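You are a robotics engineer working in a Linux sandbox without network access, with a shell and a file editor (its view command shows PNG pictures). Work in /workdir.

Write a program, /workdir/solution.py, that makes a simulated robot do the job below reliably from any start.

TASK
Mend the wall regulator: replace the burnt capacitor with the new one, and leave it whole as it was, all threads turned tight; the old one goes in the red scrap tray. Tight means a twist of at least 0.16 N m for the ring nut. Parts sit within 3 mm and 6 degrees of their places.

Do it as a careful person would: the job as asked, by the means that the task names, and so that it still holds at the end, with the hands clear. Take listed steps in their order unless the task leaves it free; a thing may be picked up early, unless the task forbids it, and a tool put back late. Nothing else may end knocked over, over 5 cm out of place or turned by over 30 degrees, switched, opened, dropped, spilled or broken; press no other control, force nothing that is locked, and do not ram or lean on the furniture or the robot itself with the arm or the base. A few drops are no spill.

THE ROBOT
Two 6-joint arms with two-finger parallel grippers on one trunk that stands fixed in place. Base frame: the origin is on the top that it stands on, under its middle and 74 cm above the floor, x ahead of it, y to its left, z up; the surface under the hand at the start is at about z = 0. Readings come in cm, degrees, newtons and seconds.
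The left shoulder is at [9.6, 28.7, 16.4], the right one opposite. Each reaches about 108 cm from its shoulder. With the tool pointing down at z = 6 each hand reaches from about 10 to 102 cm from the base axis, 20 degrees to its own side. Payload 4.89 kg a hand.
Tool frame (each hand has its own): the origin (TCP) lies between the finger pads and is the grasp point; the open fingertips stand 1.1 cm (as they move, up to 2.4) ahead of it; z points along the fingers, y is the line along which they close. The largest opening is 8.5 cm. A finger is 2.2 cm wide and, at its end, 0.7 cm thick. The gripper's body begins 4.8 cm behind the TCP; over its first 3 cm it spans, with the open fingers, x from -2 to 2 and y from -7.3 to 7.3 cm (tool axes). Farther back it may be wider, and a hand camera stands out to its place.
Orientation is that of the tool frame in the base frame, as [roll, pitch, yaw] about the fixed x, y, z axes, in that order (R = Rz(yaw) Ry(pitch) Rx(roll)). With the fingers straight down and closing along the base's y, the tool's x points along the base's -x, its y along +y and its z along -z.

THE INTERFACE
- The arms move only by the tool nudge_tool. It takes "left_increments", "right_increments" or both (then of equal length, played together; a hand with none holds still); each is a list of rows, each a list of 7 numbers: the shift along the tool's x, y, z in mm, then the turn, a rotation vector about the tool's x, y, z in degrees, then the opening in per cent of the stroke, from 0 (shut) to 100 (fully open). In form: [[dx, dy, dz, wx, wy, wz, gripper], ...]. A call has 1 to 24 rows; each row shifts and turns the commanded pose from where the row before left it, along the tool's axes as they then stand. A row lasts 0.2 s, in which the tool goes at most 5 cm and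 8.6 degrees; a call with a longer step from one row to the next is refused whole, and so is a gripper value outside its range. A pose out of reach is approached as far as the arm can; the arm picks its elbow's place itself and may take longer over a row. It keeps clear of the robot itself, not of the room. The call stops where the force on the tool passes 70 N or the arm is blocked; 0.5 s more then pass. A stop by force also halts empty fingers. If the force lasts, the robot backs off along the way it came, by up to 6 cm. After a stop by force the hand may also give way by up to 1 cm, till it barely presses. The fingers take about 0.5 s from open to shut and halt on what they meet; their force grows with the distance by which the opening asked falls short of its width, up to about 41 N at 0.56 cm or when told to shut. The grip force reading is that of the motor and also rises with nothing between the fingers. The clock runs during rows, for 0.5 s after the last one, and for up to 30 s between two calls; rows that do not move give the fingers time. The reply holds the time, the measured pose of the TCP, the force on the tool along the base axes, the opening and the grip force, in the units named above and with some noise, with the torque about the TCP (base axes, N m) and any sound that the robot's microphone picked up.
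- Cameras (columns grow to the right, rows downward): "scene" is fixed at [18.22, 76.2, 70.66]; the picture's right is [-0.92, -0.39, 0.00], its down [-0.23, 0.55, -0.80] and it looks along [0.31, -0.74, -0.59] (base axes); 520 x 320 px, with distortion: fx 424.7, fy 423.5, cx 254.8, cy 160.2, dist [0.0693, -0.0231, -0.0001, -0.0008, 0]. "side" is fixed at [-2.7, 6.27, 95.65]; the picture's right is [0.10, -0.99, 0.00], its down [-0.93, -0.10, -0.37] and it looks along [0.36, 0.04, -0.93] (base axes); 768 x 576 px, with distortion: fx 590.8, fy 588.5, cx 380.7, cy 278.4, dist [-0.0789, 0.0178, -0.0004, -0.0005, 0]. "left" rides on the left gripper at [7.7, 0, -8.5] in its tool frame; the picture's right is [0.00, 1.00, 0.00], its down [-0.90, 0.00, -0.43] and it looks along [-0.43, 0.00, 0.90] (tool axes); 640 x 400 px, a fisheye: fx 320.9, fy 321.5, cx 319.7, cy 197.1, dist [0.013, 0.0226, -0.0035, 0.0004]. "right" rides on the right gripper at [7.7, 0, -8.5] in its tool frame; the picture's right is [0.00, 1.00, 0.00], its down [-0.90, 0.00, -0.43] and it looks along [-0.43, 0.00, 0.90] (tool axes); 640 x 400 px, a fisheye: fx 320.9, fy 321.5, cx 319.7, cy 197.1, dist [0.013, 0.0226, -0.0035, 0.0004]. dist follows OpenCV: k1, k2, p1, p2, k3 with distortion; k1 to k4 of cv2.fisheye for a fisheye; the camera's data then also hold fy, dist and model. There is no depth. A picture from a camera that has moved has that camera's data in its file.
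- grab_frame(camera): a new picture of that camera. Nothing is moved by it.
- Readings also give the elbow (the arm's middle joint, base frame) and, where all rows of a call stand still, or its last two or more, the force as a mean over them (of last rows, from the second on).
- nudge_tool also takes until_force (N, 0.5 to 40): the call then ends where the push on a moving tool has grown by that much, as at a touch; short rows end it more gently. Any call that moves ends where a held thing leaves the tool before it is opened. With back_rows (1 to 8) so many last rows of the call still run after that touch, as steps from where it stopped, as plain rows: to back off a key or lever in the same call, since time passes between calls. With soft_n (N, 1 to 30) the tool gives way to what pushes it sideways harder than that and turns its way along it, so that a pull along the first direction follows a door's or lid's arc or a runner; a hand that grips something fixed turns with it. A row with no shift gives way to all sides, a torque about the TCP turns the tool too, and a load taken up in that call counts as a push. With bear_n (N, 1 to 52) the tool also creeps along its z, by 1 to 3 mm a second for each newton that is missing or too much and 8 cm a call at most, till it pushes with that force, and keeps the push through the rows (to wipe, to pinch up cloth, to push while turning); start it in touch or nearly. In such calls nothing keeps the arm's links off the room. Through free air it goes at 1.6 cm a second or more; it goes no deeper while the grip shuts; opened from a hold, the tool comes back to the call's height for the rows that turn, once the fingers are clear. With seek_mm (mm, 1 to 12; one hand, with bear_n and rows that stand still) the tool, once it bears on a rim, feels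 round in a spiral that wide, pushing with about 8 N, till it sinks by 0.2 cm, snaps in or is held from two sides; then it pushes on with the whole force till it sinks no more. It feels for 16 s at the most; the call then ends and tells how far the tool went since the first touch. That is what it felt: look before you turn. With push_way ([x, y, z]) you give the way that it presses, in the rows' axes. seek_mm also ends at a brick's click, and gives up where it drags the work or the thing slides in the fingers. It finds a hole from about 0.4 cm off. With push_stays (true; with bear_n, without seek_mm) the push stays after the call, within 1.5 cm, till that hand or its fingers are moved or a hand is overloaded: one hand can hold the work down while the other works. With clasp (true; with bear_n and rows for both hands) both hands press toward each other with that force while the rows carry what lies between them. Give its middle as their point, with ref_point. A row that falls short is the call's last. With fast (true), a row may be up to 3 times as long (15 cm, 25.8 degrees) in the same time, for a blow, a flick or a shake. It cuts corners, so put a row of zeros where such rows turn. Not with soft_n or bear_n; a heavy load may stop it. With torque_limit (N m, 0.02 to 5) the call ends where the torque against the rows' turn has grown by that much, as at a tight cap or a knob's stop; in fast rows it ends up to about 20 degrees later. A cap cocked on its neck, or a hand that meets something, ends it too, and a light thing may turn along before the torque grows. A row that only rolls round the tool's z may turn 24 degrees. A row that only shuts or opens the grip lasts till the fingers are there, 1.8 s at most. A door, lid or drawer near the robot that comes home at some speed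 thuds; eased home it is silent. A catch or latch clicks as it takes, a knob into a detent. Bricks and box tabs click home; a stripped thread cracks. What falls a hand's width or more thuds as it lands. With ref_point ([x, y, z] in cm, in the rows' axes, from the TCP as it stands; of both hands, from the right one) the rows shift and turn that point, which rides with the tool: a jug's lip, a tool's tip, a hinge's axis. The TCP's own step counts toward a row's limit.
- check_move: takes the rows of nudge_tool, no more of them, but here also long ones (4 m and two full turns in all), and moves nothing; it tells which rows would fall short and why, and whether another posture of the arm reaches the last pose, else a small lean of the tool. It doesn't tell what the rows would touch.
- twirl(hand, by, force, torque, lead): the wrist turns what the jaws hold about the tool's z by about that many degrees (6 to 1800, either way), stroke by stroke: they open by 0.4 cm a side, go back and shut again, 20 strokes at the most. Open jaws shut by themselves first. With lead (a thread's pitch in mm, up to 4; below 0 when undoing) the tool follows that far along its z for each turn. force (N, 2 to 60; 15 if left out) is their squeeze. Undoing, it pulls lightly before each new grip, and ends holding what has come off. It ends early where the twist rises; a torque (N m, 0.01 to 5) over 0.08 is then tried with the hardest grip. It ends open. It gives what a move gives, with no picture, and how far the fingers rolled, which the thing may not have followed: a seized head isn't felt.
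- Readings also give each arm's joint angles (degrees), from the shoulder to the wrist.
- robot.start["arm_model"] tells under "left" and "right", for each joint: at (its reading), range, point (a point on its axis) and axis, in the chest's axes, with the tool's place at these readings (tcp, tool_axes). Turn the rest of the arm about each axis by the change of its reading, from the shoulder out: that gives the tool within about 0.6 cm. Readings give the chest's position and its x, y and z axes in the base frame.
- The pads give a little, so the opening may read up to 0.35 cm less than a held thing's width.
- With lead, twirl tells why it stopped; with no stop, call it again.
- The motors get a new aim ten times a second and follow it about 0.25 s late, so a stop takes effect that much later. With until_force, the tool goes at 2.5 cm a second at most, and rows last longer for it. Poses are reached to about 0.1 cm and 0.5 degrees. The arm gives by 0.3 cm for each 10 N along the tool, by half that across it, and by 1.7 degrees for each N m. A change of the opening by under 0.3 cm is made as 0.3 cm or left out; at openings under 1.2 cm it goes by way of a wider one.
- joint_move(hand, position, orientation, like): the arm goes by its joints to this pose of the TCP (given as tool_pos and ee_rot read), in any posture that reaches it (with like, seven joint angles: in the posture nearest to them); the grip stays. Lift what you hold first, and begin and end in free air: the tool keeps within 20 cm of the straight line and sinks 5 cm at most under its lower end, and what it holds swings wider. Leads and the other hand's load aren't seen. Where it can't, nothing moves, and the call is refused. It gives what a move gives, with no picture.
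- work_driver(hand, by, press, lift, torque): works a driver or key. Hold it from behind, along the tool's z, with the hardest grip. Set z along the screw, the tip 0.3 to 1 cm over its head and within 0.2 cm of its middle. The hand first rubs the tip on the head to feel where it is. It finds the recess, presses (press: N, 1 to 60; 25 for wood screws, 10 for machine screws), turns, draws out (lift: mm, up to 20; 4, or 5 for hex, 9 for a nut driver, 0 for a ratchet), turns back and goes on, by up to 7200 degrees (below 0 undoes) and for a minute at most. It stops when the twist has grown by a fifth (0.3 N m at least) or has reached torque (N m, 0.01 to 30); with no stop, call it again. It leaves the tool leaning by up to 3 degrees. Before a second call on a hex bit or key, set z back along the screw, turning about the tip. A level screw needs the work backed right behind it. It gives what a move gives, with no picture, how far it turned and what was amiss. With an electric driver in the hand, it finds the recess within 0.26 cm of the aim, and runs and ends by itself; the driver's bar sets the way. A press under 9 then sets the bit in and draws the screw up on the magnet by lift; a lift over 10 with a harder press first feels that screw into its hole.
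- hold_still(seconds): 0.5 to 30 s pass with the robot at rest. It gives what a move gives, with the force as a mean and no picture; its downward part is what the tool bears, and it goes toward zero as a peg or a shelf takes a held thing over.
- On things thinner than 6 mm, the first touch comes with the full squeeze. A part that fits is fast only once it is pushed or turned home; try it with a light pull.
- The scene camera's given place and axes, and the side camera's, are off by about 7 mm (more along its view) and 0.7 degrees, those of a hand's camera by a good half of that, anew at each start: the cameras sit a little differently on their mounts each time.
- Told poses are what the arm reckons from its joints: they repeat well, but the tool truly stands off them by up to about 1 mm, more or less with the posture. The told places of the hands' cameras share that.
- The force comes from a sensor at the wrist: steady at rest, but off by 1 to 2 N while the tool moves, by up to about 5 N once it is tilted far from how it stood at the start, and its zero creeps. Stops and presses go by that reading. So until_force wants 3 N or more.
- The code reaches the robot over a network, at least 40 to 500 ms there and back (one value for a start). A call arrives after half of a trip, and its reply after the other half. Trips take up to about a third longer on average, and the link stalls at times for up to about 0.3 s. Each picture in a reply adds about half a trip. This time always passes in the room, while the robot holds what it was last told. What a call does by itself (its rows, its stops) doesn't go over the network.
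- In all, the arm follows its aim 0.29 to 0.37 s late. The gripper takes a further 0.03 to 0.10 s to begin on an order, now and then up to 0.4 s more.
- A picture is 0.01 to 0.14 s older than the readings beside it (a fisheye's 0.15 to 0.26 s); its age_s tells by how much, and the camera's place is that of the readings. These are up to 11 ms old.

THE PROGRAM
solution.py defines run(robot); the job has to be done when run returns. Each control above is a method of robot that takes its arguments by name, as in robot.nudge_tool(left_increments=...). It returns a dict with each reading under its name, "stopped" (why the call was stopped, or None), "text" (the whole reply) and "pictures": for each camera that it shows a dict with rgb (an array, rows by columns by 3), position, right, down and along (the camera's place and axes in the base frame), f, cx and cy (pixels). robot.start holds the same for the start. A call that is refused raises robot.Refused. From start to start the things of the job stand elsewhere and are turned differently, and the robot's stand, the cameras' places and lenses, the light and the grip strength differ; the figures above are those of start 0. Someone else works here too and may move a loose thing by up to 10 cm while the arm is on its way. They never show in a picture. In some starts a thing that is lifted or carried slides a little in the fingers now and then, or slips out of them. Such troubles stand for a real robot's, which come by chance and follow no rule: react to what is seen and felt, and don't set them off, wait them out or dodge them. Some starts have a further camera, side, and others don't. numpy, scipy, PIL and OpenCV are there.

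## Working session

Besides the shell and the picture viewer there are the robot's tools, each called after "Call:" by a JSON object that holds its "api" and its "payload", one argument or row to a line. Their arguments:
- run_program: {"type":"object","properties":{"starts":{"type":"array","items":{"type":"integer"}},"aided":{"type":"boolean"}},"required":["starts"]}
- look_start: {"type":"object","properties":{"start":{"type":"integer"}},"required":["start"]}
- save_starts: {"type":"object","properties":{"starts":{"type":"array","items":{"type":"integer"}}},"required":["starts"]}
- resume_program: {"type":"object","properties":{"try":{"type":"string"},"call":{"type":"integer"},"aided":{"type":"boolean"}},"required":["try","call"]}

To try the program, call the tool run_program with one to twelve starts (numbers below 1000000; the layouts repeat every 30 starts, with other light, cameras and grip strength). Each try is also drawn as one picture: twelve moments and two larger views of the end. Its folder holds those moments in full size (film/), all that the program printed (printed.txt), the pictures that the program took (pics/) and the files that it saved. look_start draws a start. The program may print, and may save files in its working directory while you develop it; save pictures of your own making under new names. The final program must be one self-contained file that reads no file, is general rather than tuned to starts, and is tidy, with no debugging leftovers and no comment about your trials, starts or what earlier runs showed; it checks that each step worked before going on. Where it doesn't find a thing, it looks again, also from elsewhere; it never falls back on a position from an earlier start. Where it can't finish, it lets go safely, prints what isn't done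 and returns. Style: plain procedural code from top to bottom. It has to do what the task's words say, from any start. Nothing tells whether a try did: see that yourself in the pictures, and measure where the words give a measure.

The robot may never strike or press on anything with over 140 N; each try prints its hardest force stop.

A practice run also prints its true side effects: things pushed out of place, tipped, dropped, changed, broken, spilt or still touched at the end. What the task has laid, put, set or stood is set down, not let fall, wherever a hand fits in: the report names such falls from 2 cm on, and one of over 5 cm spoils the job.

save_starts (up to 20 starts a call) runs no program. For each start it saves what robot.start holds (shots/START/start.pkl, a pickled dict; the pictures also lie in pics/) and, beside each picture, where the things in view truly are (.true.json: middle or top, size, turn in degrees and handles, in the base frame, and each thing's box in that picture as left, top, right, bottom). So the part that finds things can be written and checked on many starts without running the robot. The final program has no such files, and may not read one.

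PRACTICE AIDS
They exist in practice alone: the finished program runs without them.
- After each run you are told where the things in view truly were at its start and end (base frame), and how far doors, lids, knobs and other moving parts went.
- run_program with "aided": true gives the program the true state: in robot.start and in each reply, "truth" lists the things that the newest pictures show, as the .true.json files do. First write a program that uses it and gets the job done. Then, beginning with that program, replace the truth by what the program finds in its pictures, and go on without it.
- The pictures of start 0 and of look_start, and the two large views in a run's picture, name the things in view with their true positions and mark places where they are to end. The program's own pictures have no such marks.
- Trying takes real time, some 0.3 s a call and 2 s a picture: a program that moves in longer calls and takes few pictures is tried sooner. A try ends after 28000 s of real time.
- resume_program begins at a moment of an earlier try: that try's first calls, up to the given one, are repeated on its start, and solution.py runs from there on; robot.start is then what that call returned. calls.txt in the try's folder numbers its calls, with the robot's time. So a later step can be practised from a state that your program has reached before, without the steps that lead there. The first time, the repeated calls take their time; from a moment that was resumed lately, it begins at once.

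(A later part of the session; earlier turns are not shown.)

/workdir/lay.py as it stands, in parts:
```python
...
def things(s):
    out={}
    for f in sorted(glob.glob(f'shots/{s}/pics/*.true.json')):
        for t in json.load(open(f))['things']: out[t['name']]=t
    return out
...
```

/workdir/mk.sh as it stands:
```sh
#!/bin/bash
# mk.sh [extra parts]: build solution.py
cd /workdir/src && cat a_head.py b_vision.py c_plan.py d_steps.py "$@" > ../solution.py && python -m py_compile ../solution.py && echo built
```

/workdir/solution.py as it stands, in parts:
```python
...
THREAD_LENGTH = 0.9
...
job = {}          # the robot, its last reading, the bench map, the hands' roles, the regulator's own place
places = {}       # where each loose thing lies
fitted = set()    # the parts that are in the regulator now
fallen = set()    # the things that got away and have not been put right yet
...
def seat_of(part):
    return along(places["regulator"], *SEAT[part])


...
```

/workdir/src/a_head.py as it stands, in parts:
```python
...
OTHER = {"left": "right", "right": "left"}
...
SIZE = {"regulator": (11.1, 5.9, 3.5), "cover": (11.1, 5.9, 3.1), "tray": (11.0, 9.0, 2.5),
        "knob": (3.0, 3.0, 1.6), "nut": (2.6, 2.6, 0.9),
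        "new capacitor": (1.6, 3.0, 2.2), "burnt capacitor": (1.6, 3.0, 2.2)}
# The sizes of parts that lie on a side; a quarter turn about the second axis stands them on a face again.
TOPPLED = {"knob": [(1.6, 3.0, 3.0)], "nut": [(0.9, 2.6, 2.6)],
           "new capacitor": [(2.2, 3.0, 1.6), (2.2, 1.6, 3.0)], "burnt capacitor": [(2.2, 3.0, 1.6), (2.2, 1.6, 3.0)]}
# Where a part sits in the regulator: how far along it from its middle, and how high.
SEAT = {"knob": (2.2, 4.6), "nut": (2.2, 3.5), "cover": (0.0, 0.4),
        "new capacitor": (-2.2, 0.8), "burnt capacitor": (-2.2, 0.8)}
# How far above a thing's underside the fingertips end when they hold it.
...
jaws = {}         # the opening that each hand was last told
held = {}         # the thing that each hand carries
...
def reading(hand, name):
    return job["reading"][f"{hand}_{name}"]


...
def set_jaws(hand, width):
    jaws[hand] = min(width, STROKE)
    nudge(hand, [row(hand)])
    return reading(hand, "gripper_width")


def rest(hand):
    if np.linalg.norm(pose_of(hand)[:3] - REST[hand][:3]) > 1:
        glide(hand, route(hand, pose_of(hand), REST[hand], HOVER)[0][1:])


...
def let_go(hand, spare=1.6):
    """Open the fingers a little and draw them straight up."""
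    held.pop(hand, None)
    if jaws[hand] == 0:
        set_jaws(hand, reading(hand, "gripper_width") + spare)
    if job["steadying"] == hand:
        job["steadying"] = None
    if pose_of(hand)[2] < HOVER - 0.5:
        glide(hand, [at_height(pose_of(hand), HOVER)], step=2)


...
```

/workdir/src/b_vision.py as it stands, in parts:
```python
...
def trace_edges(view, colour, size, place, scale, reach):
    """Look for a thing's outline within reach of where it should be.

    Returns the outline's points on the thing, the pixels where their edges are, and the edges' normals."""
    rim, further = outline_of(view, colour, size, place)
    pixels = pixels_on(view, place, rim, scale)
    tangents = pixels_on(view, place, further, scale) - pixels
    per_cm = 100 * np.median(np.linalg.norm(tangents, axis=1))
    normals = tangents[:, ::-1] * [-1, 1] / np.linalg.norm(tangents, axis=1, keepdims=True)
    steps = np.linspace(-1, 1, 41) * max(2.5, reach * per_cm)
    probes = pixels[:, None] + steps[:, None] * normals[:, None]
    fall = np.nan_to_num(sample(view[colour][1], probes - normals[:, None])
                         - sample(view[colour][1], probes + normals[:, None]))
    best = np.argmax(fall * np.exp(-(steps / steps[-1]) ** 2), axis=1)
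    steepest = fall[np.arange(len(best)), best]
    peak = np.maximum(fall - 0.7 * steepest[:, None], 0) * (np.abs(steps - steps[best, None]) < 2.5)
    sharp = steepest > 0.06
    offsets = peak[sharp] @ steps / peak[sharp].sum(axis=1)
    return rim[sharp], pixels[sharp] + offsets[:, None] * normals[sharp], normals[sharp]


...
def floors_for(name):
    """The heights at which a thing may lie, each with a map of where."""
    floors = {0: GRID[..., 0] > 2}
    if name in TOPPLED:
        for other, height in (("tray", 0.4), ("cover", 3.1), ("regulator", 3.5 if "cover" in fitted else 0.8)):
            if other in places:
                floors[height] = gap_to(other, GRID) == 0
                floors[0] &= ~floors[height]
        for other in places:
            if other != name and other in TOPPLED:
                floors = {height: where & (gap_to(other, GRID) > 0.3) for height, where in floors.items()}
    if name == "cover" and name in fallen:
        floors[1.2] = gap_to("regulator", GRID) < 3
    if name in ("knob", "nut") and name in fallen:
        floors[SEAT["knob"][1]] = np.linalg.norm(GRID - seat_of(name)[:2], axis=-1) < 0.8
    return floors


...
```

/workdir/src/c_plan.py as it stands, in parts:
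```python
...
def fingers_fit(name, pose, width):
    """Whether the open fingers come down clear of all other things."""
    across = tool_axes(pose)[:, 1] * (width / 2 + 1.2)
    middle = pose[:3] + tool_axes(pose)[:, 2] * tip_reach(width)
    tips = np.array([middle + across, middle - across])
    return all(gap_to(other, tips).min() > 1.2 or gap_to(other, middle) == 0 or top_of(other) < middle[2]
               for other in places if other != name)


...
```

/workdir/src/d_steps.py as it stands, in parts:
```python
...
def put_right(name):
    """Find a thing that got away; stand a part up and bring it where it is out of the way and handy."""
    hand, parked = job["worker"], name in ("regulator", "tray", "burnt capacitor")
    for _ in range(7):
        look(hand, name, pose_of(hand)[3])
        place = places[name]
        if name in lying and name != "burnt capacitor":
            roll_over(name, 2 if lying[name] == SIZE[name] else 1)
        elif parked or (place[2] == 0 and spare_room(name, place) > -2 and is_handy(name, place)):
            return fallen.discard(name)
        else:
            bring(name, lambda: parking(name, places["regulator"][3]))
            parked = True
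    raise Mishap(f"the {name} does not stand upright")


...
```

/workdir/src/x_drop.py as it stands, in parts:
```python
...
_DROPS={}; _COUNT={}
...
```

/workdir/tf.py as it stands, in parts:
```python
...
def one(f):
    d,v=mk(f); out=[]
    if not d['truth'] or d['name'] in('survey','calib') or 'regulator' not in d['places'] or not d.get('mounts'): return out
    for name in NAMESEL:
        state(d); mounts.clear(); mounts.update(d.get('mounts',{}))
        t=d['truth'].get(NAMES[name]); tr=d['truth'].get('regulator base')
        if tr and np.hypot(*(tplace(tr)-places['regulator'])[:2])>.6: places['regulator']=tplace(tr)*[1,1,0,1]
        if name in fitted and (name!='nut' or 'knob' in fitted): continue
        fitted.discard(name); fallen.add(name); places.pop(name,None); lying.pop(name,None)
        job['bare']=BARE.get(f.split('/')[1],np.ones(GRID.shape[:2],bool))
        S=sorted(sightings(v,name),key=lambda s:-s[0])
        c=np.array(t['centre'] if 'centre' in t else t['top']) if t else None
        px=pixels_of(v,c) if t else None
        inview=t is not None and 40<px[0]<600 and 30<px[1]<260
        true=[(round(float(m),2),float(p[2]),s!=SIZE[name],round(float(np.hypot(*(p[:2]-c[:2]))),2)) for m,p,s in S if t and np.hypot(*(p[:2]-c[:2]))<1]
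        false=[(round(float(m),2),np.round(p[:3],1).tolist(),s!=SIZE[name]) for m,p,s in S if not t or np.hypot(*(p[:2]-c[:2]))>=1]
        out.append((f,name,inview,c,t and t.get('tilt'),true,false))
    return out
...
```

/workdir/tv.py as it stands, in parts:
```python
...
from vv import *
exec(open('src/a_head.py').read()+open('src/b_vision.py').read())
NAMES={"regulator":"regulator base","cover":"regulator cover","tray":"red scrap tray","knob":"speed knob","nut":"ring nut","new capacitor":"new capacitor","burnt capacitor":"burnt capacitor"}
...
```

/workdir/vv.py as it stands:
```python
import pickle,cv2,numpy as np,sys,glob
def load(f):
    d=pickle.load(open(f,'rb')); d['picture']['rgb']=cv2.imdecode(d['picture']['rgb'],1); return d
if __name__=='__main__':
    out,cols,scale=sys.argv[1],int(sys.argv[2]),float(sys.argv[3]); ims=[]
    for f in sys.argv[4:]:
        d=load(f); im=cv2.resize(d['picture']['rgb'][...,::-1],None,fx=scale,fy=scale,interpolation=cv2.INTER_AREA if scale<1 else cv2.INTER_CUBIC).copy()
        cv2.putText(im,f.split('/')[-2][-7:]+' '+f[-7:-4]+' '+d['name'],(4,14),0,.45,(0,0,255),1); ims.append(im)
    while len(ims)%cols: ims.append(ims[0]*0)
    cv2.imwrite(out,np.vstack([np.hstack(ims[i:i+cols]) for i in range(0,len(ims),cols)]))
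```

```bash
cd /workdir && python - <<'EOF'
import re
p='src/a_head.py'; s=open(p).read()
s=s.replace('''TOPPLED = {"knob": [(1.6, 3.0, 3.0)], "nut": [(0.9, 2.6, 2.6)],
           "new capacitor": [(2.2, 3.0, 1.6), (2.2, 1.6, 3.0)], "burnt capacitor": [(2.2, 3.0, 1.6), (2.2, 1.6, 3.0)]}
''','''TOPPLED = {"knob": [(1.6, 3.0, 3.0)],
           "new capacitor": [(2.2, 3.0, 1.6), (2.2, 1.6, 3.0)],
           "burnt capacitor": [(2.2, 3.0, 1.6), (2.2, 1.6, 3.0)]}
SMALL_PARTS = ("knob", "nut", "new capacitor", "burnt capacitor")
''')
open(p,'w').write(s)
p='src/b_vision.py'; s=open(p).read()
s=s.replace('''    if name in TOPPLED:
        for other, height''','''    if name in SMALL_PARTS:
        for other, height''')
s=s.replace('''            if other != name and other in TOPPLED:''','''            if other != name and other in SMALL_PARTS:''')
s=s.replace('''    best = np.argmax(fall * np.exp''','''    if size == SIZE["nut"] and place[2] > 1:      # steel may look lighter or darker than the cover under it
        fall = np.abs(fall)
    best = np.argmax(fall * np.exp''')
open(p,'w').write(s)
s=open('tf.py').read()
s=s.replace("        if name in fitted and","        if name=='nut' and 'cover' not in fitted: continue\n        if name in fitted and")
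open('tf.py','w').write(s)
EOF
time python tf.py nut runs/020_start0 runs/022_start1 runs/022_start27 runs/03[2-7]* 2>&1 | cut -c1-200 | head -120
```

```text
nut views 66 in view 41 missed 2 with false 0 false wins 0
   032_start60 010 True [25.5 11.4  3.9] 0 [(0.87, 3.5, False, 0.08), (0.82, 3.5, False, 0.07)] FALSE []
   032_start60 011 True [25.5 11.4  3.9] 0 [(0.87, 3.5, False, 0.09), (0.82, 3.5, False, 0.09)] FALSE []
   032_start60 012 True [25.5 11.4  3.9] 0 [(0.98, 4.6, False, 0.3), (0.98, 3.5, False, 0.14)] FALSE []
   032_start60 013 True [25.5 11.4  3.9] 0 [(0.98, 3.5, False, 0.09), (0.98, 3.5, False, 0.09)] FALSE []
   032_start60 014 True [25.5 11.4  3.9] 0 [(0.93, 4.6, False, 0.33), (0.91, 3.5, False, 0.08)] FALSE []
   032_start60 015 True [25.5 11.4  3.9] 0 [(0.98, 4.6, False, 0.33), (0.96, 4.6, False, 0.33)] FALSE []
   034_start60 022 True [25.9 11.5  3.9] 0 [(0.93, 3.5, False, 0.19), (0.91, 3.5, False, 0.19)] FALSE []
   036_start60 026 True [25.7 11.3  3.9] 0 [(0.96, 3.5, False, 0.15), (0.96, 3.5, False, 0.15)] FALSE []
   036_start60 028 True [25.7 11.3  3.9] 0 [(0.8, 4.6, False, 0.73)] FALSE []
   036_start60 033 True [25.7 11.3  3.9] 0 [(0.94, 3.5, False, 0.12), (0.93, 3.5, False, 0.13)] FALSE []
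   037_start92 009 True [31.8 10.6  3.9] 0 [] FALSE []
   037_start92 010 True [31.8 10.6  3.9] 0 [] FALSE []
   037_start92 011 True [31.8 10.6  3.9] 0 [(0.96, 3.5, False, 0.09), (0.96, 3.5, False, 0.09)] FALSE []
   037_start92 012 True [31.8 10.6  3.9] 0 [(0.96, 3.5, False, 0.09), (0.96, 3.5, False, 0.09)] FALSE []
   037_start92 014 True [31.8 10.6  3.9] 0 [(0.87, 3.5, False, 0.08), (0.82, 3.5, False, 0.08)] FALSE []
   037_start92 015 True [31.8 10.6  3.9] 0 [(0.91, 3.5, False, 0.07), (0.89, 3.5, False, 0.07)] FALSE []
   037_start92 016 True [31.8 10.6  4.8] 0 [(0.94, 3.5, False, 0.39), (0.93, 3.5, False, 0.39)] FALSE []
   037_start92 017 True [31.8 10.6  4.8] 0 [(0.98, 3.5, False, 0.06), (0.98, 3.5, False, 0.06)] FALSE []
   037_start92 018 True [31.8 10.6  4.8] 0 [(0.78, 4.6, False, 0.22), (0.76, 4.6, False, 0.22)] FALSE []
   037_start92 019 True [31.8 10.6  4.8] 0 [(0.87, 4.6, False, 0.19), (0.87, 4.6, False, 0.19)] FALSE []
   037_start92 020 True [33.5 13.2  4.8] 0 [(0.82, 4.6, False, 0.23), (0.78, 4.6, False, 0.23)] FALSE []
   037_start92 021 True [33.5 13.2  4.8] 0 [(0.98, 4.6, False, 0.03), (0.98, 3.5, False, 0.27)] FALSE []
   037_start92 022 True [33.5 13.2  4.8] 0 [(0.87, 4.6, False, 0.04), (0.87, 4.6, False, 0.04)] FALSE []
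   037_start92 023 True [33.5 13.2  4.8] 0 [(0.81, 3.5, False, 0.45), (0.8, 4.6, False, 0.08)] FALSE []
real	0m17.524s
user	0m30.437s
sys	0m1.827s
```

```bash
cd /workdir && python - <<'EOF'
p='src/d_steps.py'; s=open(p).read()
s=s.replace('''        place = places[name]
        if name in lying and name != "burnt capacitor":
''','''        place = places[name]
        if name == "nut" and np.linalg.norm((place - seat_of(name))[:2]) < 1:      # it has caught on its thread
            del places[name]
            fitted.add(name)
            job["nut raised"] = THREAD_LENGTH
            return fallen.discard(name)
        if name in lying and name != "burnt capacitor":
''')
open(p,'w').write(s)
EOF
./mk.sh h_log.py x_drop.py && cat >> solution.py <<'EOF'
_DROPS.update({('nut',1):dict(off=(0,0)),('nut',2):dict(off=(-3.8,0.3)),('nut',4):dict(at=1),('cover',1):dict(off=(0,0)),('cover',3):dict(at=1),
 ('burnt capacitor',1):dict(off=(0,0)),('burnt capacitor',2):dict(off=(-.5,1.2)),('new capacitor',1):dict(at=1),('knob',2):dict(at=1)})
_look=look
def look(hand,name,yaw):
    if job['reading']['time_s']>1500: raise SystemExit
    return _look(hand,name,yaw)
EOF
python -m py_compile solution.py
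```

```text
built
```

Call:
{"api": "run_program", "payload": {
  "starts": [92],
  "aided": true
}}

```text
start 92: the program ran to its end; ended at 277 s after 163 calls; force stops 1, the hardest at 90 N; side effects: none; picture: runs/038_start92/film.png
truly, at the start (base frame, cm): regulator base middle [32.4, 12.7, 2.8], turned -106.0 degrees; new capacitor middle [31.0, -2.4, 1.1], turned -44.0 degrees; regulator cover middle [32.4, 12.7, 1.9], turned -106.0 degrees; ring nut middle [31.8, 10.6, 3.9], turned -106.0 degrees; speed knob middle [31.8, 10.6, 5.4], turned -106.0 degrees; red scrap tray top [16.9, 9.8, 0.4], turned 79.0 degrees; regulator leaflet middle [55.6, 8.0, 13.3], turned -87.0 degrees; scrap tray middle [16.9, 9.8, 1.3], turned 79.0 degrees
truly, at the end (base frame, cm): regulator base middle [32.8, 13.1, 2.8], turned -105.0 degrees; new capacitor middle [31.0, -2.4, 1.1], turned -44.0 degrees; regulator cover middle [32.8, 13.1, 2.0], turned -105.0 degrees; ring nut middle [33.0, 13.1, 4.0], turned 83.0 degrees; speed knob middle [26.0, 2.5, 0.8], turned -106.0 degrees; red scrap tray top [16.9, 9.8, 0.4], turned 79.0 degrees; regulator leaflet middle [55.6, 8.0, 13.3], turned -87.0 degrees
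INJECTED drop of nut [3.190e+01 1.070e+01 9.500e+00 3.388e+02 3.000e-01]
undo the ring nut: the nut slipped out of the right hand
INJECTED drop of nut [3.300e+01 1.370e+01 9.300e+00 3.393e+02 1.000e-01]
undo the ring nut: the nut slipped out of the right hand
undo the ring nut: the left hand fell short: stopped in row 5 (left hand): the force on the tool passed its limit at 90 N (the readings are from after the stop) (hand on the other arm); the commanded pose is now the measured one
undo the ring nut: the fingers met something above the nut
undo the ring nut: the fingers met something above the nut
undo the ring nut: the fingers met something above the nut
undo the ring nut: the fingers met something above the nut
not done: undo the ring nut; lift the cover off; put the burnt capacitor in the tray; seat the new capacitor; put the cover on; tighten the ring nut; push the knob on; put the regulator back; make sure of the scrap
real seconds 458 cpu 12
```

```bash
cd /workdir && n=$(grep -n INJECTED runs/038_start92/log.txt | head -1 | cut -d: -f1); tail -n +$((n-3)) runs/038_start92/log.txt | cut -c1-230
```

```text
      t160 r glide<glide<undo_nut n11 [31.86, 10.7, 8.63, 338.8, 0.3] F [0.1, -0.2, -0.7] Tz 0.0 w 2.6 43.6  
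      t161 r glide<glide<carry n1 [31.88, 10.67, 9.48, 338.8, 0.3] F [0.4, 0.3, -0.5] Tz 0.0 w 2.6 44.1  
      t162 r glide<glide<carry n1 [31.88, 10.68, 9.48, 338.8, 0.3] F [0.2, -0.3, -0.6] Tz 0.0 w 2.6 44.0  
INJECTED drop of nut [3.190e+01 1.070e+01 9.500e+00 3.388e+02 3.000e-01]
      t165 r glide<carry<set_down n1 [31.84, 10.64, 12.53, 338.8, 0.3] F [0.2, -0.3, -0.3] Tz 0.01 w 0.0 34.8  
undo the ring nut: the nut slipped out of the right hand
      t167 r set_jaws<let_go<free_hands n1 [31.84, 10.64, 12.53, 338.8, 0.3] F [0.3, -0.4, -0.3] Tz 0.02 w 1.6 0.0  
      t168 l set_jaws<let_go<free_hands n1 [33.45, 16.33, 2.46, 74.6, 38.0] F [-1.7, 2.2, -1.2] Tz 0.19 w 7.48 0.0  
      t170 l glide<glide<let_go n4 [33.38, 16.37, 10.27, 74.66, 38.0] F [-0.7, 1.8, -1.6] Tz 0.09 w 7.48 0.0  
      t173 l glide<glide<rest n15 [45.98, 28.63, 45.78, 180.3, -0.1] F [0.5, -0.4, -0.4] Tz 0.01 w 7.48 0.1  
      t175 r glide<glide<view_from n4 [29.51, 11.54, 10.53, 338.7, 0.3] F [0.2, 0.3, 0.1] Tz 0.01 w 8.53 0.0  
   view 10 nut [31.48, 10.9, 3.5, -105.2]  ('truth', [31.9, 10.7, 4.8], -82.0, 0)
      t179 r glide<glide<view_from n14 [33.11, 15.21, 10.53, 254.9, -0.2] F [-0.3, -0.2, -0.4] Tz 0.02 w 8.53 0.0  
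   view 11 regulator [32.47, 12.85, 0.0, -105.05]  ('truth', [32.4, 12.8, 2.8], -105.0, 0)
      t183 r glide<glide<rest n14 [45.93, -28.58, 46.03, 179.9, 0.2] F [-0.2, 0.2, 0.2] Tz 0.01 w 8.53 0.1  
      t187 l glide<glide<travel n15 [33.42, 16.3, 10.37, 74.91, 38.0] F [-0.2, 1.7, -0.7] Tz 0.05 w 7.48 0.0  
      t190 l feel_down<close_on<steady n8 [33.41, 16.27, 2.65, 74.98, 38.0] F [-0.7, 2.2, -0.1] Tz 0.11 w 7.48 0.0  
      t192 l set_jaws<close_on<steady n1 [33.41, 16.29, 2.68, 74.98, 38.0] F [-0.7, 2.4, -0.8] Tz 0.12 w 5.88 43.3  
      t193 l steady<undo_nut<attempt n3 [33.43, 16.29, 2.68, 74.98, 38.1] F [-2.9, 1.6, 10.8] Tz 0.08 w 5.88 43.8  
      t197 r glide<glide<view_from n16 [33.03, 15.16, 10.47, 255.0, -0.2] F [0.3, -1.0, 0.1] Tz 0.01 w 8.53 0.1  
   view 12 regulator [32.5, 12.83, 0.0, -104.9]  ('truth', [32.5, 12.8, 2.8], -105.0, 0)
      t201 r glide<glide<travel n12 [31.99, 10.72, 10.53, 170.9, 0.1] F [0.1, 0.4, 0.2] Tz 0.02 w 3.8 0.0  
      t203 r feel_down<close_on<undo_nut n4 [31.97, 10.66, 7.02, 171.0, -0.0] F [-0.4, -0.3, 0.8] Tz 0.0 w 3.8 0.2  
      t204 r set_jaws<close_on<undo_nut n1 [31.91, 10.66, 7.07, 171.0, -0.0] F [0.4, 0.1, -0.2] Tz -0.02 w 2.52 43.9  
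      t207 r wind<undo_nut<attempt n7 [31.92, 10.67, 7.1, 338.4, -0.0] F [0.3, -0.6, 0.5] Tz -0.36 w 2.6 44.5  
      t208 r glide<glide<undo_nut n10 [31.92, 10.71, 7.14, 338.9, -0.0] F [-0.1, -0.7, -0.1] Tz 0.01 w 2.6 44.4 STOP stopped in row 3 (right hand): the force on the tool changed by as much as was asked; the  
      t209 r glide<glide<undo_nut n1 [31.91, 10.69, 7.12, 338.4, 0.2] F [-2.7, 1.0, -0.2] Tz 0.02 w 2.6 43.4  
      t212 r regrip_nut<undo_nut<attempt n10 [31.93, 10.68, 7.1, 171.1, -0.1] F [0.0, -0.4, 0.9] Tz 0.0 w 2.56 43.8  
      t215 r wind<undo_nut<attempt n7 [31.93, 10.65, 7.09, 339.3, -0.0] F [0.7, 0.5, 0.0] Tz 0.01 w 2.56 43.4  
      t217 r glide<glide<undo_nut n10 [31.9, 10.62, 8.6, 339.1, -0.0] F [0.3, -0.2, -0.8] Tz -0.01 w 2.56 43.8  
      t218 r glide<glide<carry n1 [31.91, 10.63, 9.4, 339.1, -0.0] F [-0.1, 0.1, -0.7] Tz -0.01 w 2.56 43.6  
      t219 r glide<glide<carry n2 [33.04, 13.7, 9.3, 339.3, 0.1] F [-6.1, -21.0, 0.6] Tz 0.19 w 2.56 43.6  
INJECTED drop of nut [3.300e+01 1.370e+01 9.300e+00 3.393e+02 1.000e-01]
      t224 r glide<carry<set_down n1 [33.14, 14.18, 12.47, 339.3, 0.1] F [-0.2, -0.5, -0.3] Tz 0.0 w 0.0 35.2  
undo the ring nut: the nut slipped out of the right hand
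      t225 r set_jaws<let_go<free_hands n1 [33.14, 14.18, 12.47, 339.3, 0.1] F [0.0, -0.3, -0.4] Tz 0.01 w 1.6 0.1  
      t226 l set_jaws<let_go<free_hands n1 [33.39, 16.3, 2.37, 74.94, 38.1] F [-0.3, 1.5, -0.5] Tz 0.07 w 7.48 0.0  
      t228 l glide<glide<let_go n5 [33.42, 16.71, 9.7, 75.43, 43.3] F [5.0, 27.9, -39.8] Tz 0.21 w 7.48 0.0  
      t229 l glide<glide<rest n16 [34.73, 17.6, 15.17, 86.79, 37.8] F [-0.5, 1.4, -0.7] Tz 0.03 w 7.48 0.1 STOP stopped in row 5 (left hand): the force on the tool passed its limit at 90 N (the readings ['left hand out of reach, a
undo the ring nut: the left hand fell short: stopped in row 5 (left hand): the force on the tool passed its limit at 90 N (the readings are from after the stop) (hand on the other arm); the commanded pose is now the measured one
      t233 l glide<glide<rest n14 [45.95, 28.15, 46.12, 179.9, 0.1] F [-0.2, -0.5, -0.2] Tz 0.01 w 7.48 0.2  
      t234 r glide<glide<view_from n4 [30.79, 15.01, 10.86, 339.82, 1.0] F [-0.1, 0.3, -0.3] Tz 0.01 w 8.53 0.0  
   view 13 nut [33.31, 12.64, 3.5, -104.7]  ('truth', [32.7, 12.9, 4.0], 83.0, 0)
      t238 r glide<glide<view_from n7 [31.49, 14.41, 10.51, 315.3, 0.1] F [0.4, -0.2, 0.2] Tz 0.01 w 8.53 0.0  
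   view 14 nut [32.73, 12.91, 3.5, -104.7]  ('truth', [32.7, 12.9, 4.0], 83.0, 0)
      t240 r glide<glide<travel n2 [32.67, 12.89, 10.5, 315.3, 0.2] F [-0.3, 0.2, 0.2] Tz 0.01 w 4.64 0.0  
      t242 r feel_down<close_on<take n5 [32.69, 12.91, 6.69, 315.3, 0.1] F [-0.1, -0.7, 0.8] Tz 0.0 w 4.64 0.4 STOP stopped in row 5 (right hand): the force on the tool changed by as much as was asked; the  
undo the ring nut: the fingers met something above the nut
      t243 r glide<glide<let_go n2 [32.73, 12.93, 10.47, 315.3, -0.2] F [0.1, -0.5, -0.2] Tz 0.01 w 4.64 0.1  
      t245 r glide<glide<view_from n4 [31.01, 14.66, 10.49, 315.3, -0.2] F [0.6, -0.5, -0.2] Tz 0.01 w 8.53 0.1  
   view 15 nut [32.78, 12.97, 3.5, -104.7]  ('truth', [32.8, 12.9, 4.0], 83.0, 0)
      t248 r glide<glide<view_from n4 [31.01, 14.75, 10.49, 315.3, -0.2] F [0.4, -0.9, -0.2] Tz 0.02 w 8.53 0.0  
   view 16 nut [32.77, 12.99, 3.5, -104.7]  ('truth', [32.8, 12.9, 4.0], 83.0, 0)
      t250 r glide<glide<travel n2 [32.76, 13.0, 10.49, 315.3, -0.1] F [0.3, 0.2, 0.1] Tz 0.01 w 4.64 0.0  
      t252 r feel_down<close_on<take n5 [32.78, 13.02, 7.61, 315.3, -0.2] F [-0.2, -0.3, -0.2] Tz 0.01 w 4.64 0.1 STOP stopped in row 5 (right hand): the force on the tool changed by as much as was asked; the  
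undo the ring nut: the fingers met something above the nut
      t253 r glide<glide<let_go n2 [32.76, 13.01, 10.45, 315.3, 0.2] F [-0.3, -0.6, -0.5] Tz 0.01 w 4.64 0.1  
      t254 r glide<glide<view_from n4 [30.92, 14.75, 10.48, 315.3, 0.1] F [0.0, -0.1, -0.6] Tz 0.01 w 8.53 0.1  
   view 17 nut [32.8, 13.05, 3.5, -104.7]  ('truth', [32.8, 13.0, 4.0], 83.0, 0)
      t257 r glide<glide<view_from n4 [31.03, 14.83, 10.47, 315.3, 0.2] F [0.0, -0.4, -0.6] Tz 0.01 w 8.53 0.0  
   view 18 nut [32.85, 13.07, 3.5, -104.7]  ('truth', [32.8, 13.0, 4.0], 83.0, 0)
      t259 r glide<glide<travel n2 [32.86, 13.06, 10.51, 315.3, 0.1] F [0.2, 0.3, -0.4] Tz 0.03 w 4.64 0.1  
      t261 r feel_down<close_on<take n5 [32.84, 13.07, 7.47, 315.3, 0.0] F [0.6, -0.4, -0.5] Tz 0.02 w 4.64 0.1 STOP stopped in row 5 (right hand): the force on the tool changed by as much as was asked; the  
undo the ring nut: the fingers met something above the nut
      t262 r glide<glide<let_go n2 [32.85, 13.04, 10.52, 315.3, -0.0] F [-0.3, 0.3, -0.5] Tz 0.01 w 4.64 0.2  
      t264 r glide<glide<view_from n4 [31.08, 14.84, 10.49, 315.3, -0.0] F [-0.3, -0.3, 0.1] Tz 0.01 w 8.53 0.1  
   view 19 nut [32.89, 13.09, 3.5, -104.7]  ('truth', [32.9, 13.0, 4.0], 83.0, 0)
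      t267 r glide<glide<view_from n4 [31.08, 14.83, 10.49, 315.3, -0.0] F [-0.3, -0.5, -0.1] Tz 0.01 w 8.53 0.0  
   view 20 nut [32.9, 13.11, 3.5, -104.7]  ('truth', [32.9, 13.0, 4.0], 83.0, 0)
      t269 r glide<glide<travel n2 [32.93, 13.07, 10.52, 315.2, 0.1] F [-0.2, 0.0, -0.2] Tz 0.02 w 4.64 0.0  
      t271 r feel_down<close_on<take n5 [32.92, 13.11, 7.39, 315.3, 0.0] F [-0.5, -0.6, -0.2] Tz 0.0 w 4.64 0.1 STOP stopped in row 5 (right hand): the force on the tool changed by as much as was asked; the  
undo the ring nut: the fingers met something above the nut
not done: undo the ring nut; lift the cover off; put the burnt capacitor in the tray; seat the new capacitor; put the cover on; tighten the ring nut; push the knob on; put the regulator back; make sure of the scrap
      t272 r glide<glide<let_go n2 [32.93, 13.11, 10.52, 315.3, -0.0] F [-0.4, -0.6, -0.4] Tz 0.0 w 4.64 0.0  
      t277 r glide<glide<rest n18 [45.95, -28.77, 46.01, 179.9, 0.1] F [-0.1, 0.2, -0.4] Tz 0.02 w 4.64 0.2  
done: draw the hands clear
real seconds 458 cpu 12
```

View /workdir/runs/038_start92/film.png

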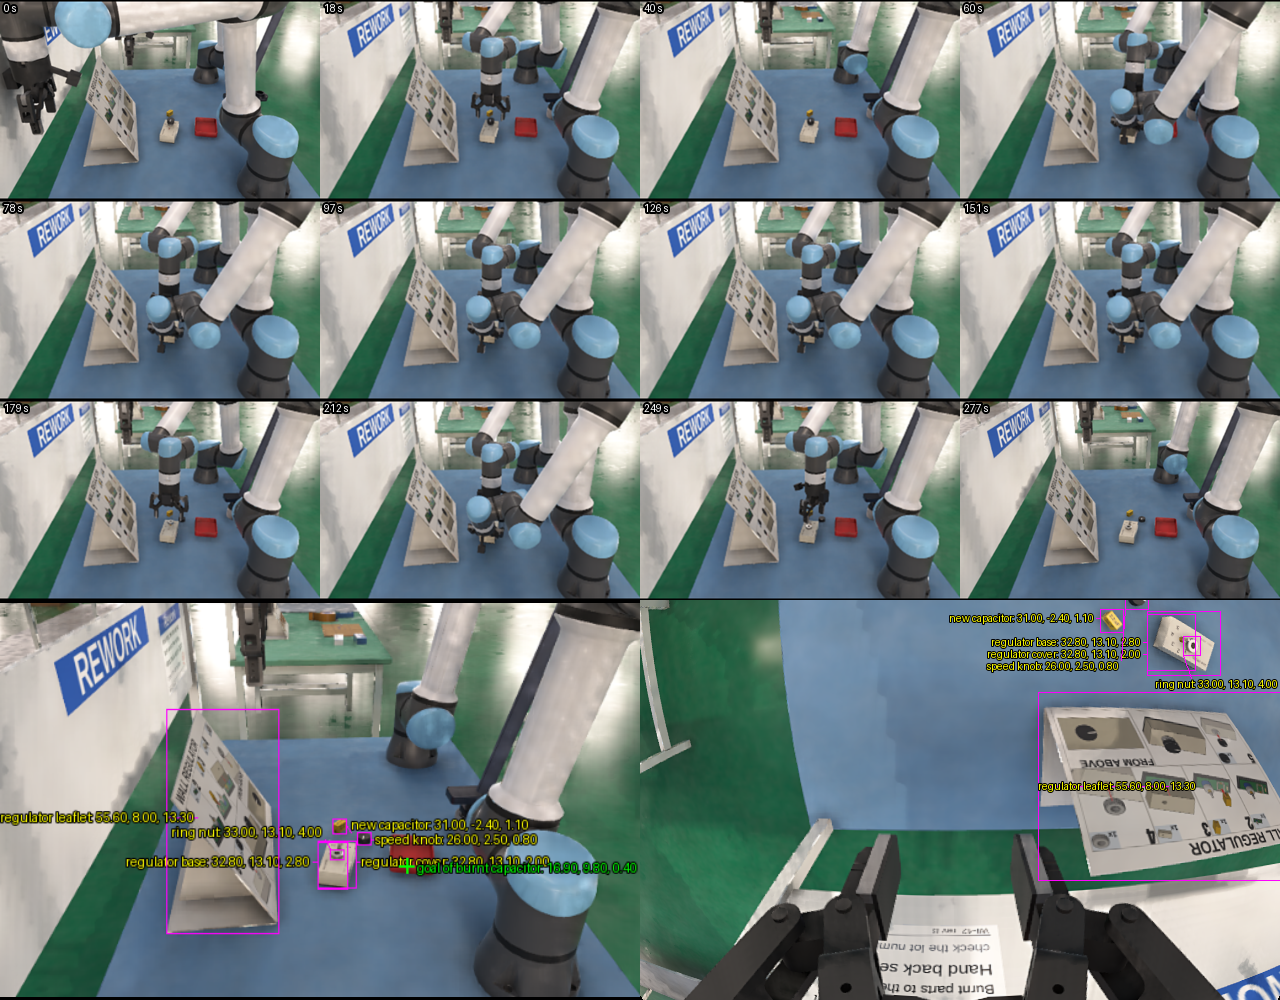

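```bash
cd /workdir && python - <<'EOF'
p='src/a_head.py'; s=open(p).read()
s=s.replace('''    held.pop(hand, None)
    if jaws[hand] == 0:
        set_jaws(hand, reading(hand, "gripper_width") + spare)
    if job["steadying"] == hand:
        job["steadying"] = None
''','''    held.pop(hand, None)
    if job["steadying"] == hand:
        rest(OTHER[hand])
        job["steadying"] = None
    if jaws[hand] == 0:
        set_jaws(hand, reading(hand, "gripper_width") + spare)
''')
open(p,'w').write(s)
p='src/c_plan.py'; s=open(p).read()
s=s.replace('''    tips = np.array([middle + across, middle - across])
    return all(''','''    tips = np.array([middle + across, middle - across])
    if name != "regulator" and np.linalg.norm((tips - seat_of("knob")[:3])[:, :2], axis=1).min() < 2.3:
        return False
    return all(''')
s=s.replace('"""Whether the open fingers come down clear of all other things."""','"""Whether the open fingers come down clear of the shaft and of all other things."""')
open(p,'w').write(s)
EOF
./mk.sh h_log.py x_drop.py && cat >> solution.py <<'EOF'
_DROPS.update({('nut',1):dict(off=(2.0,0.3)),('nut',3):dict(at=1),('cover',1):dict(off=(0,0)),('cover',3):dict(at=1),
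 ('burnt capacitor',1):dict(off=(0,0)),('burnt capacitor',2):dict(off=(-.5,1.2)),('new capacitor',1):dict(at=1),('knob',2):dict(at=1)})
_look=look
def look(hand,name,yaw):
    if job['reading']['time_s']>1500: raise SystemExit
    return _look(hand,name,yaw)
EOF
python -m py_compile solution.py
```

```text
built
```

Call:
{"api": "run_program", "payload": {
  "starts": [92],
  "aided": true
}}

```text
start 92: the program ran to its end; ended at 307 s after 196 calls; force stops 0; side effects: none; picture: runs/039_start92/film.png
truly, at the start (base frame, cm): regulator base middle [32.4, 12.7, 2.8], turned -106.0 degrees; new capacitor middle [31.0, -2.4, 1.1], turned -44.0 degrees; regulator cover middle [32.4, 12.7, 1.9], turned -106.0 degrees; ring nut middle [31.8, 10.6, 3.9], turned -106.0 degrees; speed knob middle [31.8, 10.6, 5.4], turned -106.0 degrees; red scrap tray top [16.9, 9.8, 0.4], turned 79.0 degrees; regulator leaflet middle [55.6, 8.0, 13.3], turned -87.0 degrees; scrap tray middle [16.9, 9.8, 1.3], turned 79.0 degrees
truly, at the end (base frame, cm): regulator base middle [32.8, 13.1, 2.8], turned -116.0 degrees; new capacitor middle [31.0, -2.4, 1.1], turned -44.0 degrees; regulator cover middle [33.8, 11.5, 3.2], turned -121.0 degrees; ring nut middle [38.0, 2.4, 0.5], turned -80.0 degrees; speed knob middle [26.1, 2.5, 0.8], turned -106.0 degrees; burnt capacitor middle [33.8, 15.1, 1.9], turned -116.0 degrees; red scrap tray top [16.9, 9.8, 0.4], turned 79.0 degrees; regulator leaflet middle [55.6, 8.0, 13.3], turned -87.0 degrees
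INJECTED drop of nut [3.150e+01 8.700e+00 9.500e+00 3.382e+02 1.000e-01]
undo the ring nut: the nut slipped out of the right hand
INJECTED drop of cover [ 32.3  12.8   9.8 254.5  -0. ]
lift the cover off: the cover slipped out of the right hand
lift the cover off: the fingers did not close on the cover
lift the cover off: the fingers did not close on the cover
lift the cover off: the fingers did not close on the cover
lift the cover off: the fingers did not close on the cover
lift the cover off: the fingers did not close on the cover
lift the cover off: the fingers did not close on the cover
not done: lift the cover off; put the burnt capacitor in the tray; seat the new capacitor; put the cover on; tighten the ring nut; push the knob on; put the regulator back; make sure of the scrap
real seconds 390 cpu 12
```

```bash
cd /workdir && n=$(grep -n INJECTED runs/039_start92/log.txt | head -1 | cut -d: -f1); tail -n +$((n-3)) runs/039_start92/log.txt | cut -c1-200 | head -75; ls runs/039_start92/view*; python vv.py v/t.png 3 0.75 runs/039_start92/view01[0-8].pkl
```

```text
      t158 r glide<glide<undo_nut n11 [31.78, 10.69, 8.6, 338.2, 0.1] F [0.6, 0.0, -0.2] Tz 0.0 w 2.6 43.7  
      t160 r glide<glide<carry n1 [31.79, 10.67, 9.47, 338.2, 0.1] F [0.5, -0.2, -1.0] Tz 0.0 w 2.6 44.2  
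      t161 r glide<glide<carry n2 [31.54, 8.7, 9.52, 338.2, 0.1] F [0.1, 0.0, -0.2] Tz 0.0 w 2.6 43.9  
INJECTED drop of nut [3.150e+01 8.700e+00 9.500e+00 3.382e+02 1.000e-01]
      t164 r glide<carry<set_down n1 [31.55, 8.71, 12.5, 338.2, 0.1] F [0.2, -0.5, -0.1] Tz 0.0 w 0.0 31.1  
undo the ring nut: the nut slipped out of the right hand
      t165 r set_jaws<let_go<free_hands n1 [31.55, 8.71, 12.49, 338.2, 0.1] F [0.2, -0.2, -0.5] Tz 0.0 w 1.6 0.0  
      t170 r glide<glide<rest n21 [46.06, -28.55, 46.05, 180.2, 0.1] F [-0.1, 0.3, -0.5] Tz 0.0 w 1.6 0.1  
      t171 l set_jaws<let_go<free_hands n1 [33.39, 16.24, 2.59, 74.36, 37.6] F [-0.7, 2.0, -0.7] Tz 0.09 w 7.48 0.1  
      t172 l glide<glide<let_go n4 [33.37, 16.16, 10.22, 74.52, 37.6] F [-1.0, 1.8, -1.4] Tz 0.12 w 7.48 0.0  
      t176 l glide<glide<rest n15 [45.96, 28.41, 45.85, 180.0, 0.2] F [0.0, -0.4, -0.6] Tz 0.01 w 7.48 0.0  
      t180 r glide<glide<view_from n15 [34.08, 8.72, 10.64, 180.1, 0.1] F [0.6, -0.5, 0.0] Tz 0.02 w 8.53 0.0  
   view 10 nut [31.43, 8.74, 3.5, -105.8]  ('truth', [31.5, 8.7, 4.0], -80.0, 0)
      t184 r glide<glide<view_from n13 [32.05, 6.38, 10.58, 104.2, -0.2] F [0.2, 0.4, 0.2] Tz 0.02 w 8.53 0.0  
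   view 11 nut [31.51, 8.78, 3.5, -105.8]  ('truth', [31.5, 8.7, 4.0], -80.0, 0)
      t186 r glide<glide<travel n2 [31.56, 8.79, 10.56, 104.2, -0.0] F [-0.2, -0.2, -0.5] Tz 0.02 w 4.64 0.0  
      t188 r feel_down<close_on<take n5 [31.56, 8.74, 6.22, 104.2, -0.0] F [-0.1, 0.4, 0.2] Tz 0.0 w 4.64 0.0  
      t190 r set_jaws<close_on<take n1 [31.55, 8.74, 6.22, 104.2, -0.0] F [0.1, -0.2, 0.7] Tz 0.02 w 2.6 43.4  
      t192 r glide<glide<carry n2 [31.55, 8.73, 9.13, 104.2, -0.0] F [0.2, -0.1, -1.0] Tz 0.01 w 2.6 43.8  
      t194 r glide<glide<carry n8 [38.03, 2.5, 3.7, 104.2, -0.1] F [-0.2, 0.0, -0.4] Tz 0.01 w 2.6 43.9  
      t196 r feel_down<set_down<bring n7 [38.0, 2.5, 2.75, 104.2, -0.0] F [0.0, 0.2, 0.3] Tz 0.02 w 2.6 43.6 STOP stopped in row 7 (right hand): the force on the tool changed by as much as was asked; 
      t197 r set_jaws<let_go<set_down n1 [38.0, 2.5, 2.74, 104.2, -0.0] F [-0.1, 0.0, -0.1] Tz 0.02 w 4.16 0.0  
      t198 r glide<glide<let_go n4 [38.0, 2.5, 10.51, 104.2, -0.1] F [-0.2, 0.0, -0.3] Tz 0.0 w 4.16 0.0  
      t200 r glide<glide<view_from n4 [38.62, 0.09, 10.51, 104.2, -0.1] F [0.2, 0.4, 0.0] Tz 0.01 w 8.48 0.0  
   view 12 nut [38.01, 2.59, 0.0, -105.67]  ('truth', [38.0, 2.4, 0.5], -80.0, 0)
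done: undo the ring nut
      t206 r glide<glide<view_from n22 [33.02, 15.22, 10.47, 254.5, 0.1] F [0.9, -0.8, 0.1] Tz 0.03 w 8.48 0.0  
   view 13 regulator [32.41, 12.8, 0.0, -105.56]  ('truth', [32.4, 12.7, 2.8], -106.0, 0)
      t207 r glide<glide<travel n2 [32.38, 12.73, 10.46, 254.5, 0.2] F [0.2, -0.4, -0.1] Tz 0.03 w 7.88 0.1  
      t210 r feel_down<close_on<take n7 [32.39, 12.77, 3.81, 254.5, -0.0] F [0.4, -0.3, 0.1] Tz 0.02 w 7.88 0.1  
      t212 r set_jaws<close_on<take n1 [32.38, 12.79, 3.88, 254.5, -0.0] F [-0.5, -0.7, 2.8] Tz 0.0 w 5.88 43.3  
      t216 r glide<glide<carry n5 [32.33, 12.8, 9.83, 254.5, 0.1] F [-0.1, -0.3, -0.7] Tz 0.0 w 5.88 43.6  
      t216 r glide<glide<carry n1 [32.33, 12.81, 9.81, 254.5, -0.0] F [0.1, -0.6, -0.4] Tz 0.0 w 5.88 44.2  
INJECTED drop of cover [ 32.3  12.8   9.8 254.5  -0. ]
      t220 r glide<carry<set_down n1 [32.25, 12.83, 12.75, 254.5, -0.0] F [-0.1, -0.1, -0.1] Tz 0.01 w 0.0 31.3  
lift the cover off: the cover slipped out of the right hand
      t221 r set_jaws<let_go<free_hands n1 [32.25, 12.83, 12.75, 254.5, -0.0] F [0.1, 0.1, -0.1] Tz -0.01 w 1.6 0.0  
      t222 r glide<glide<view_from n4 [32.85, 15.22, 10.42, 254.5, -0.0] F [0.2, -0.7, 0.4] Tz 0.02 w 8.53 0.1  
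   view 14 cover [33.75, 12.15, 1.2, -111.11]  ('truth', [33.8, 11.8, 3.2], -111.0, 33)
      t225 r glide<glide<view_from n4 [34.63, 14.47, 10.44, 249.0, 0.1] F [0.0, 0.2, -0.4] Tz 0.02 w 8.53 0.1  
   view 15 cover [33.84, 12.15, 1.2, -111.28]  ('truth', [33.8, 11.8, 3.2], -111.0, 33)
      t226 r glide<glide<travel n2 [33.78, 12.15, 10.47, 249.0, 0.2] F [0.3, -0.2, -0.2] Tz 0.01 w 7.92 0.1  
      t229 r feel_down<close_on<take n6 [33.81, 12.19, 4.66, 248.5, -0.4] F [0.1, -0.1, 0.5] Tz 0.02 w 7.92 0.1  
      t231 r set_jaws<close_on<take n1 [34.05, 12.24, 5.46, 248.9, -0.1] F [2.3, -2.0, 17.8] Tz 0.08 w 5.21 39.1  
lift the cover off: the fingers did not close on the cover
      t233 r set_jaws<let_go<free_hands n1 [34.16, 12.25, 5.82, 249.21, -0.3] F [0.3, 0.0, -0.4] Tz 0.03 w 6.76 0.1  
      t234 r glide<glide<let_go n3 [33.92, 12.14, 9.3, 248.59, -0.3] F [-0.2, -0.1, -0.5] Tz 0.0 w 6.76 0.1  
      t236 r glide<glide<view_from n4 [34.8, 14.42, 10.48, 248.6, 0.2] F [-0.2, -0.3, -0.5] Tz 0.01 w 8.53 0.0  
   view 16 cover [33.9, 11.82, 1.2, 64.28]  ('truth', [33.8, 11.4, 3.2], -116.0, 32)
      t238 r glide<glide<view_from n4 [35.0, 14.0, 10.5, 244.2, 0.2] F [0.2, 0.1, 0.3] Tz 0.02 w 8.53 0.1  
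   view 17 cover [33.88, 11.82, 1.2, 64.28]  ('truth', [33.8, 11.4, 3.2], -116.0, 32)
      t240 r glide<glide<travel n2 [33.92, 11.79, 10.5, 244.2, 0.3] F [0.0, -0.1, -0.3] Tz 0.04 w 7.92 0.1  
      t243 r feel_down<close_on<take n6 [33.79, 11.72, 4.64, 244.2, 0.2] F [0.3, -0.3, -0.1] Tz 0.02 w 7.92 0.1  
      t245 r set_jaws<close_on<take n1 [34.09, 11.81, 5.53, 244.6, 0.1] F [1.9, -4.7, 17.9] Tz 0.05 w 5.08 41.0  
lift the cover off: the fingers did not close on the cover
      t247 r set_jaws<let_go<free_hands n1 [34.16, 11.95, 6.0, 244.6, 0.1] F [0.8, -0.2, 0.1] Tz 0.02 w 6.64 0.1  
      t248 r glide<glide<let_go n3 [33.92, 11.74, 9.21, 244.21, 0.2] F [0.2, 0.0, -0.3] Tz 0.01 w 6.64 0.0  
      t250 r glide<glide<view_from n4 [35.01, 14.07, 10.44, 244.1, -0.1] F [-0.2, -0.7, -0.3] Tz 0.0 w 8.53 0.3  
   view 18 cover [33.76, 11.67, 1.2, 61.63]  ('truth', [33.7, 11.3, 3.2], -119.0, 33)
      t252 r glide<glide<view_from n4 [34.99, 13.85, 10.45, 241.9, -0.1] F [-0.2, 0.4, -0.2] Tz 0.02 w 8.53 0.1  
   view 19 cover [33.74, 11.69, 1.2, 61.65]  ('truth', [33.7, 11.3, 3.2], -119.0, 33)
      t254 r glide<glide<travel n2 [33.78, 11.68, 10.43, 241.9, -0.0] F [0.2, 0.2, 0.6] Tz 0.01 w 7.92 0.0  
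      t257 r feel_down<close_on<take n6 [33.72, 11.71, 4.59, 241.9, -0.1] F [0.2, -0.1, 0.3] Tz 0.02 w 7.92 0.1  
      t258 r set_jaws<close_on<take n1 [33.88, 11.76, 5.23, 241.8, -0.1] F [2.0, -0.1, 12.4] Tz 0.04 w 5.08 41.0  
lift the cover off: the fingers did not close on the cover
      t261 r set_jaws<let_go<free_hands n1 [33.96, 11.89, 5.82, 241.89, 0.4] F [0.2, -0.1, -0.3] Tz 0.02 w 6.64 0.1  
      t262 r glide<glide<let_go n3 [33.9, 11.64, 9.36, 241.9, -0.2] F [-0.1, 0.2, 0.2] Tz -0.01 w 6.64 0.0  
      t264 r glide<glide<view_from n4 [34.91, 13.88, 10.38, 241.9, -0.3] F [-0.1, -0.5, -0.2] Tz 0.01 w 8.53 0.0  
   view 20 cover [33.56, 11.96, 1.2, 61.22]  ('truth', [33.5, 11.6, 3.2], -119.0, 34)
      t266 r glide<glide<view_from n4 [34.71, 14.19, 10.48, 240.9, 0.4] F [0.0, -0.5, -0.2] Tz 0.02 w 8.53 0.0  
   view 21 cover [33.51, 11.98, 1.2, 61.37]  ('truth', [33.5, 11.6, 3.2], -119.0, 34)
      t268 r glide<glide<travel n2 [33.51, 12.02, 10.47, 240.9, 0.5] F [0.1, 0.0, -0.4] Tz 0.02 w 7.92 0.0  
      t271 r feel_down<close_on<take n6 [33.5, 12.04, 4.63, 241.4, 0.3] F [0.0, -0.7, 0.0] Tz 0.02 w 7.92 0.0  
      t273 r set_jaws<close_on<take n1 [33.73, 12.1, 5.52, 241.5, 0.1] F [1.1, -2.3, 19.0] Tz 0.05 w 5.12 42.1  
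lift the cover off: the fingers did not close on the cover
runs/039_start92/view001.pkl
runs/039_start92/view002.pkl
runs/039_start92/view003.pkl
runs/039_start92/view004.pkl
runs/039_start92/view005.pkl
runs/039_start92/view006.pkl
runs/039_start92/view007.pkl
runs/039_start92/view008.pkl
runs/039_start92/view009.pkl
runs/039_start92/view010.pkl
runs/039_start92/view011.pkl
runs/039_start92/view012.pkl
runs/039_start92/view013.pkl
runs/039_start92/view014.pkl
runs/039_start92/view015.pkl
runs/039_start92/view016.pkl
runs/039_start92/view017.pkl
runs/039_start92/view018.pkl
runs/039_start92/view019.pkl
runs/039_start92/view020.pkl
runs/039_start92/view021.pkl
runs/039_start92/view022.pkl
runs/039_start92/view023.pkl
runs/039_start92/view024.pkl
runs/039_start92/view025.pkl
```

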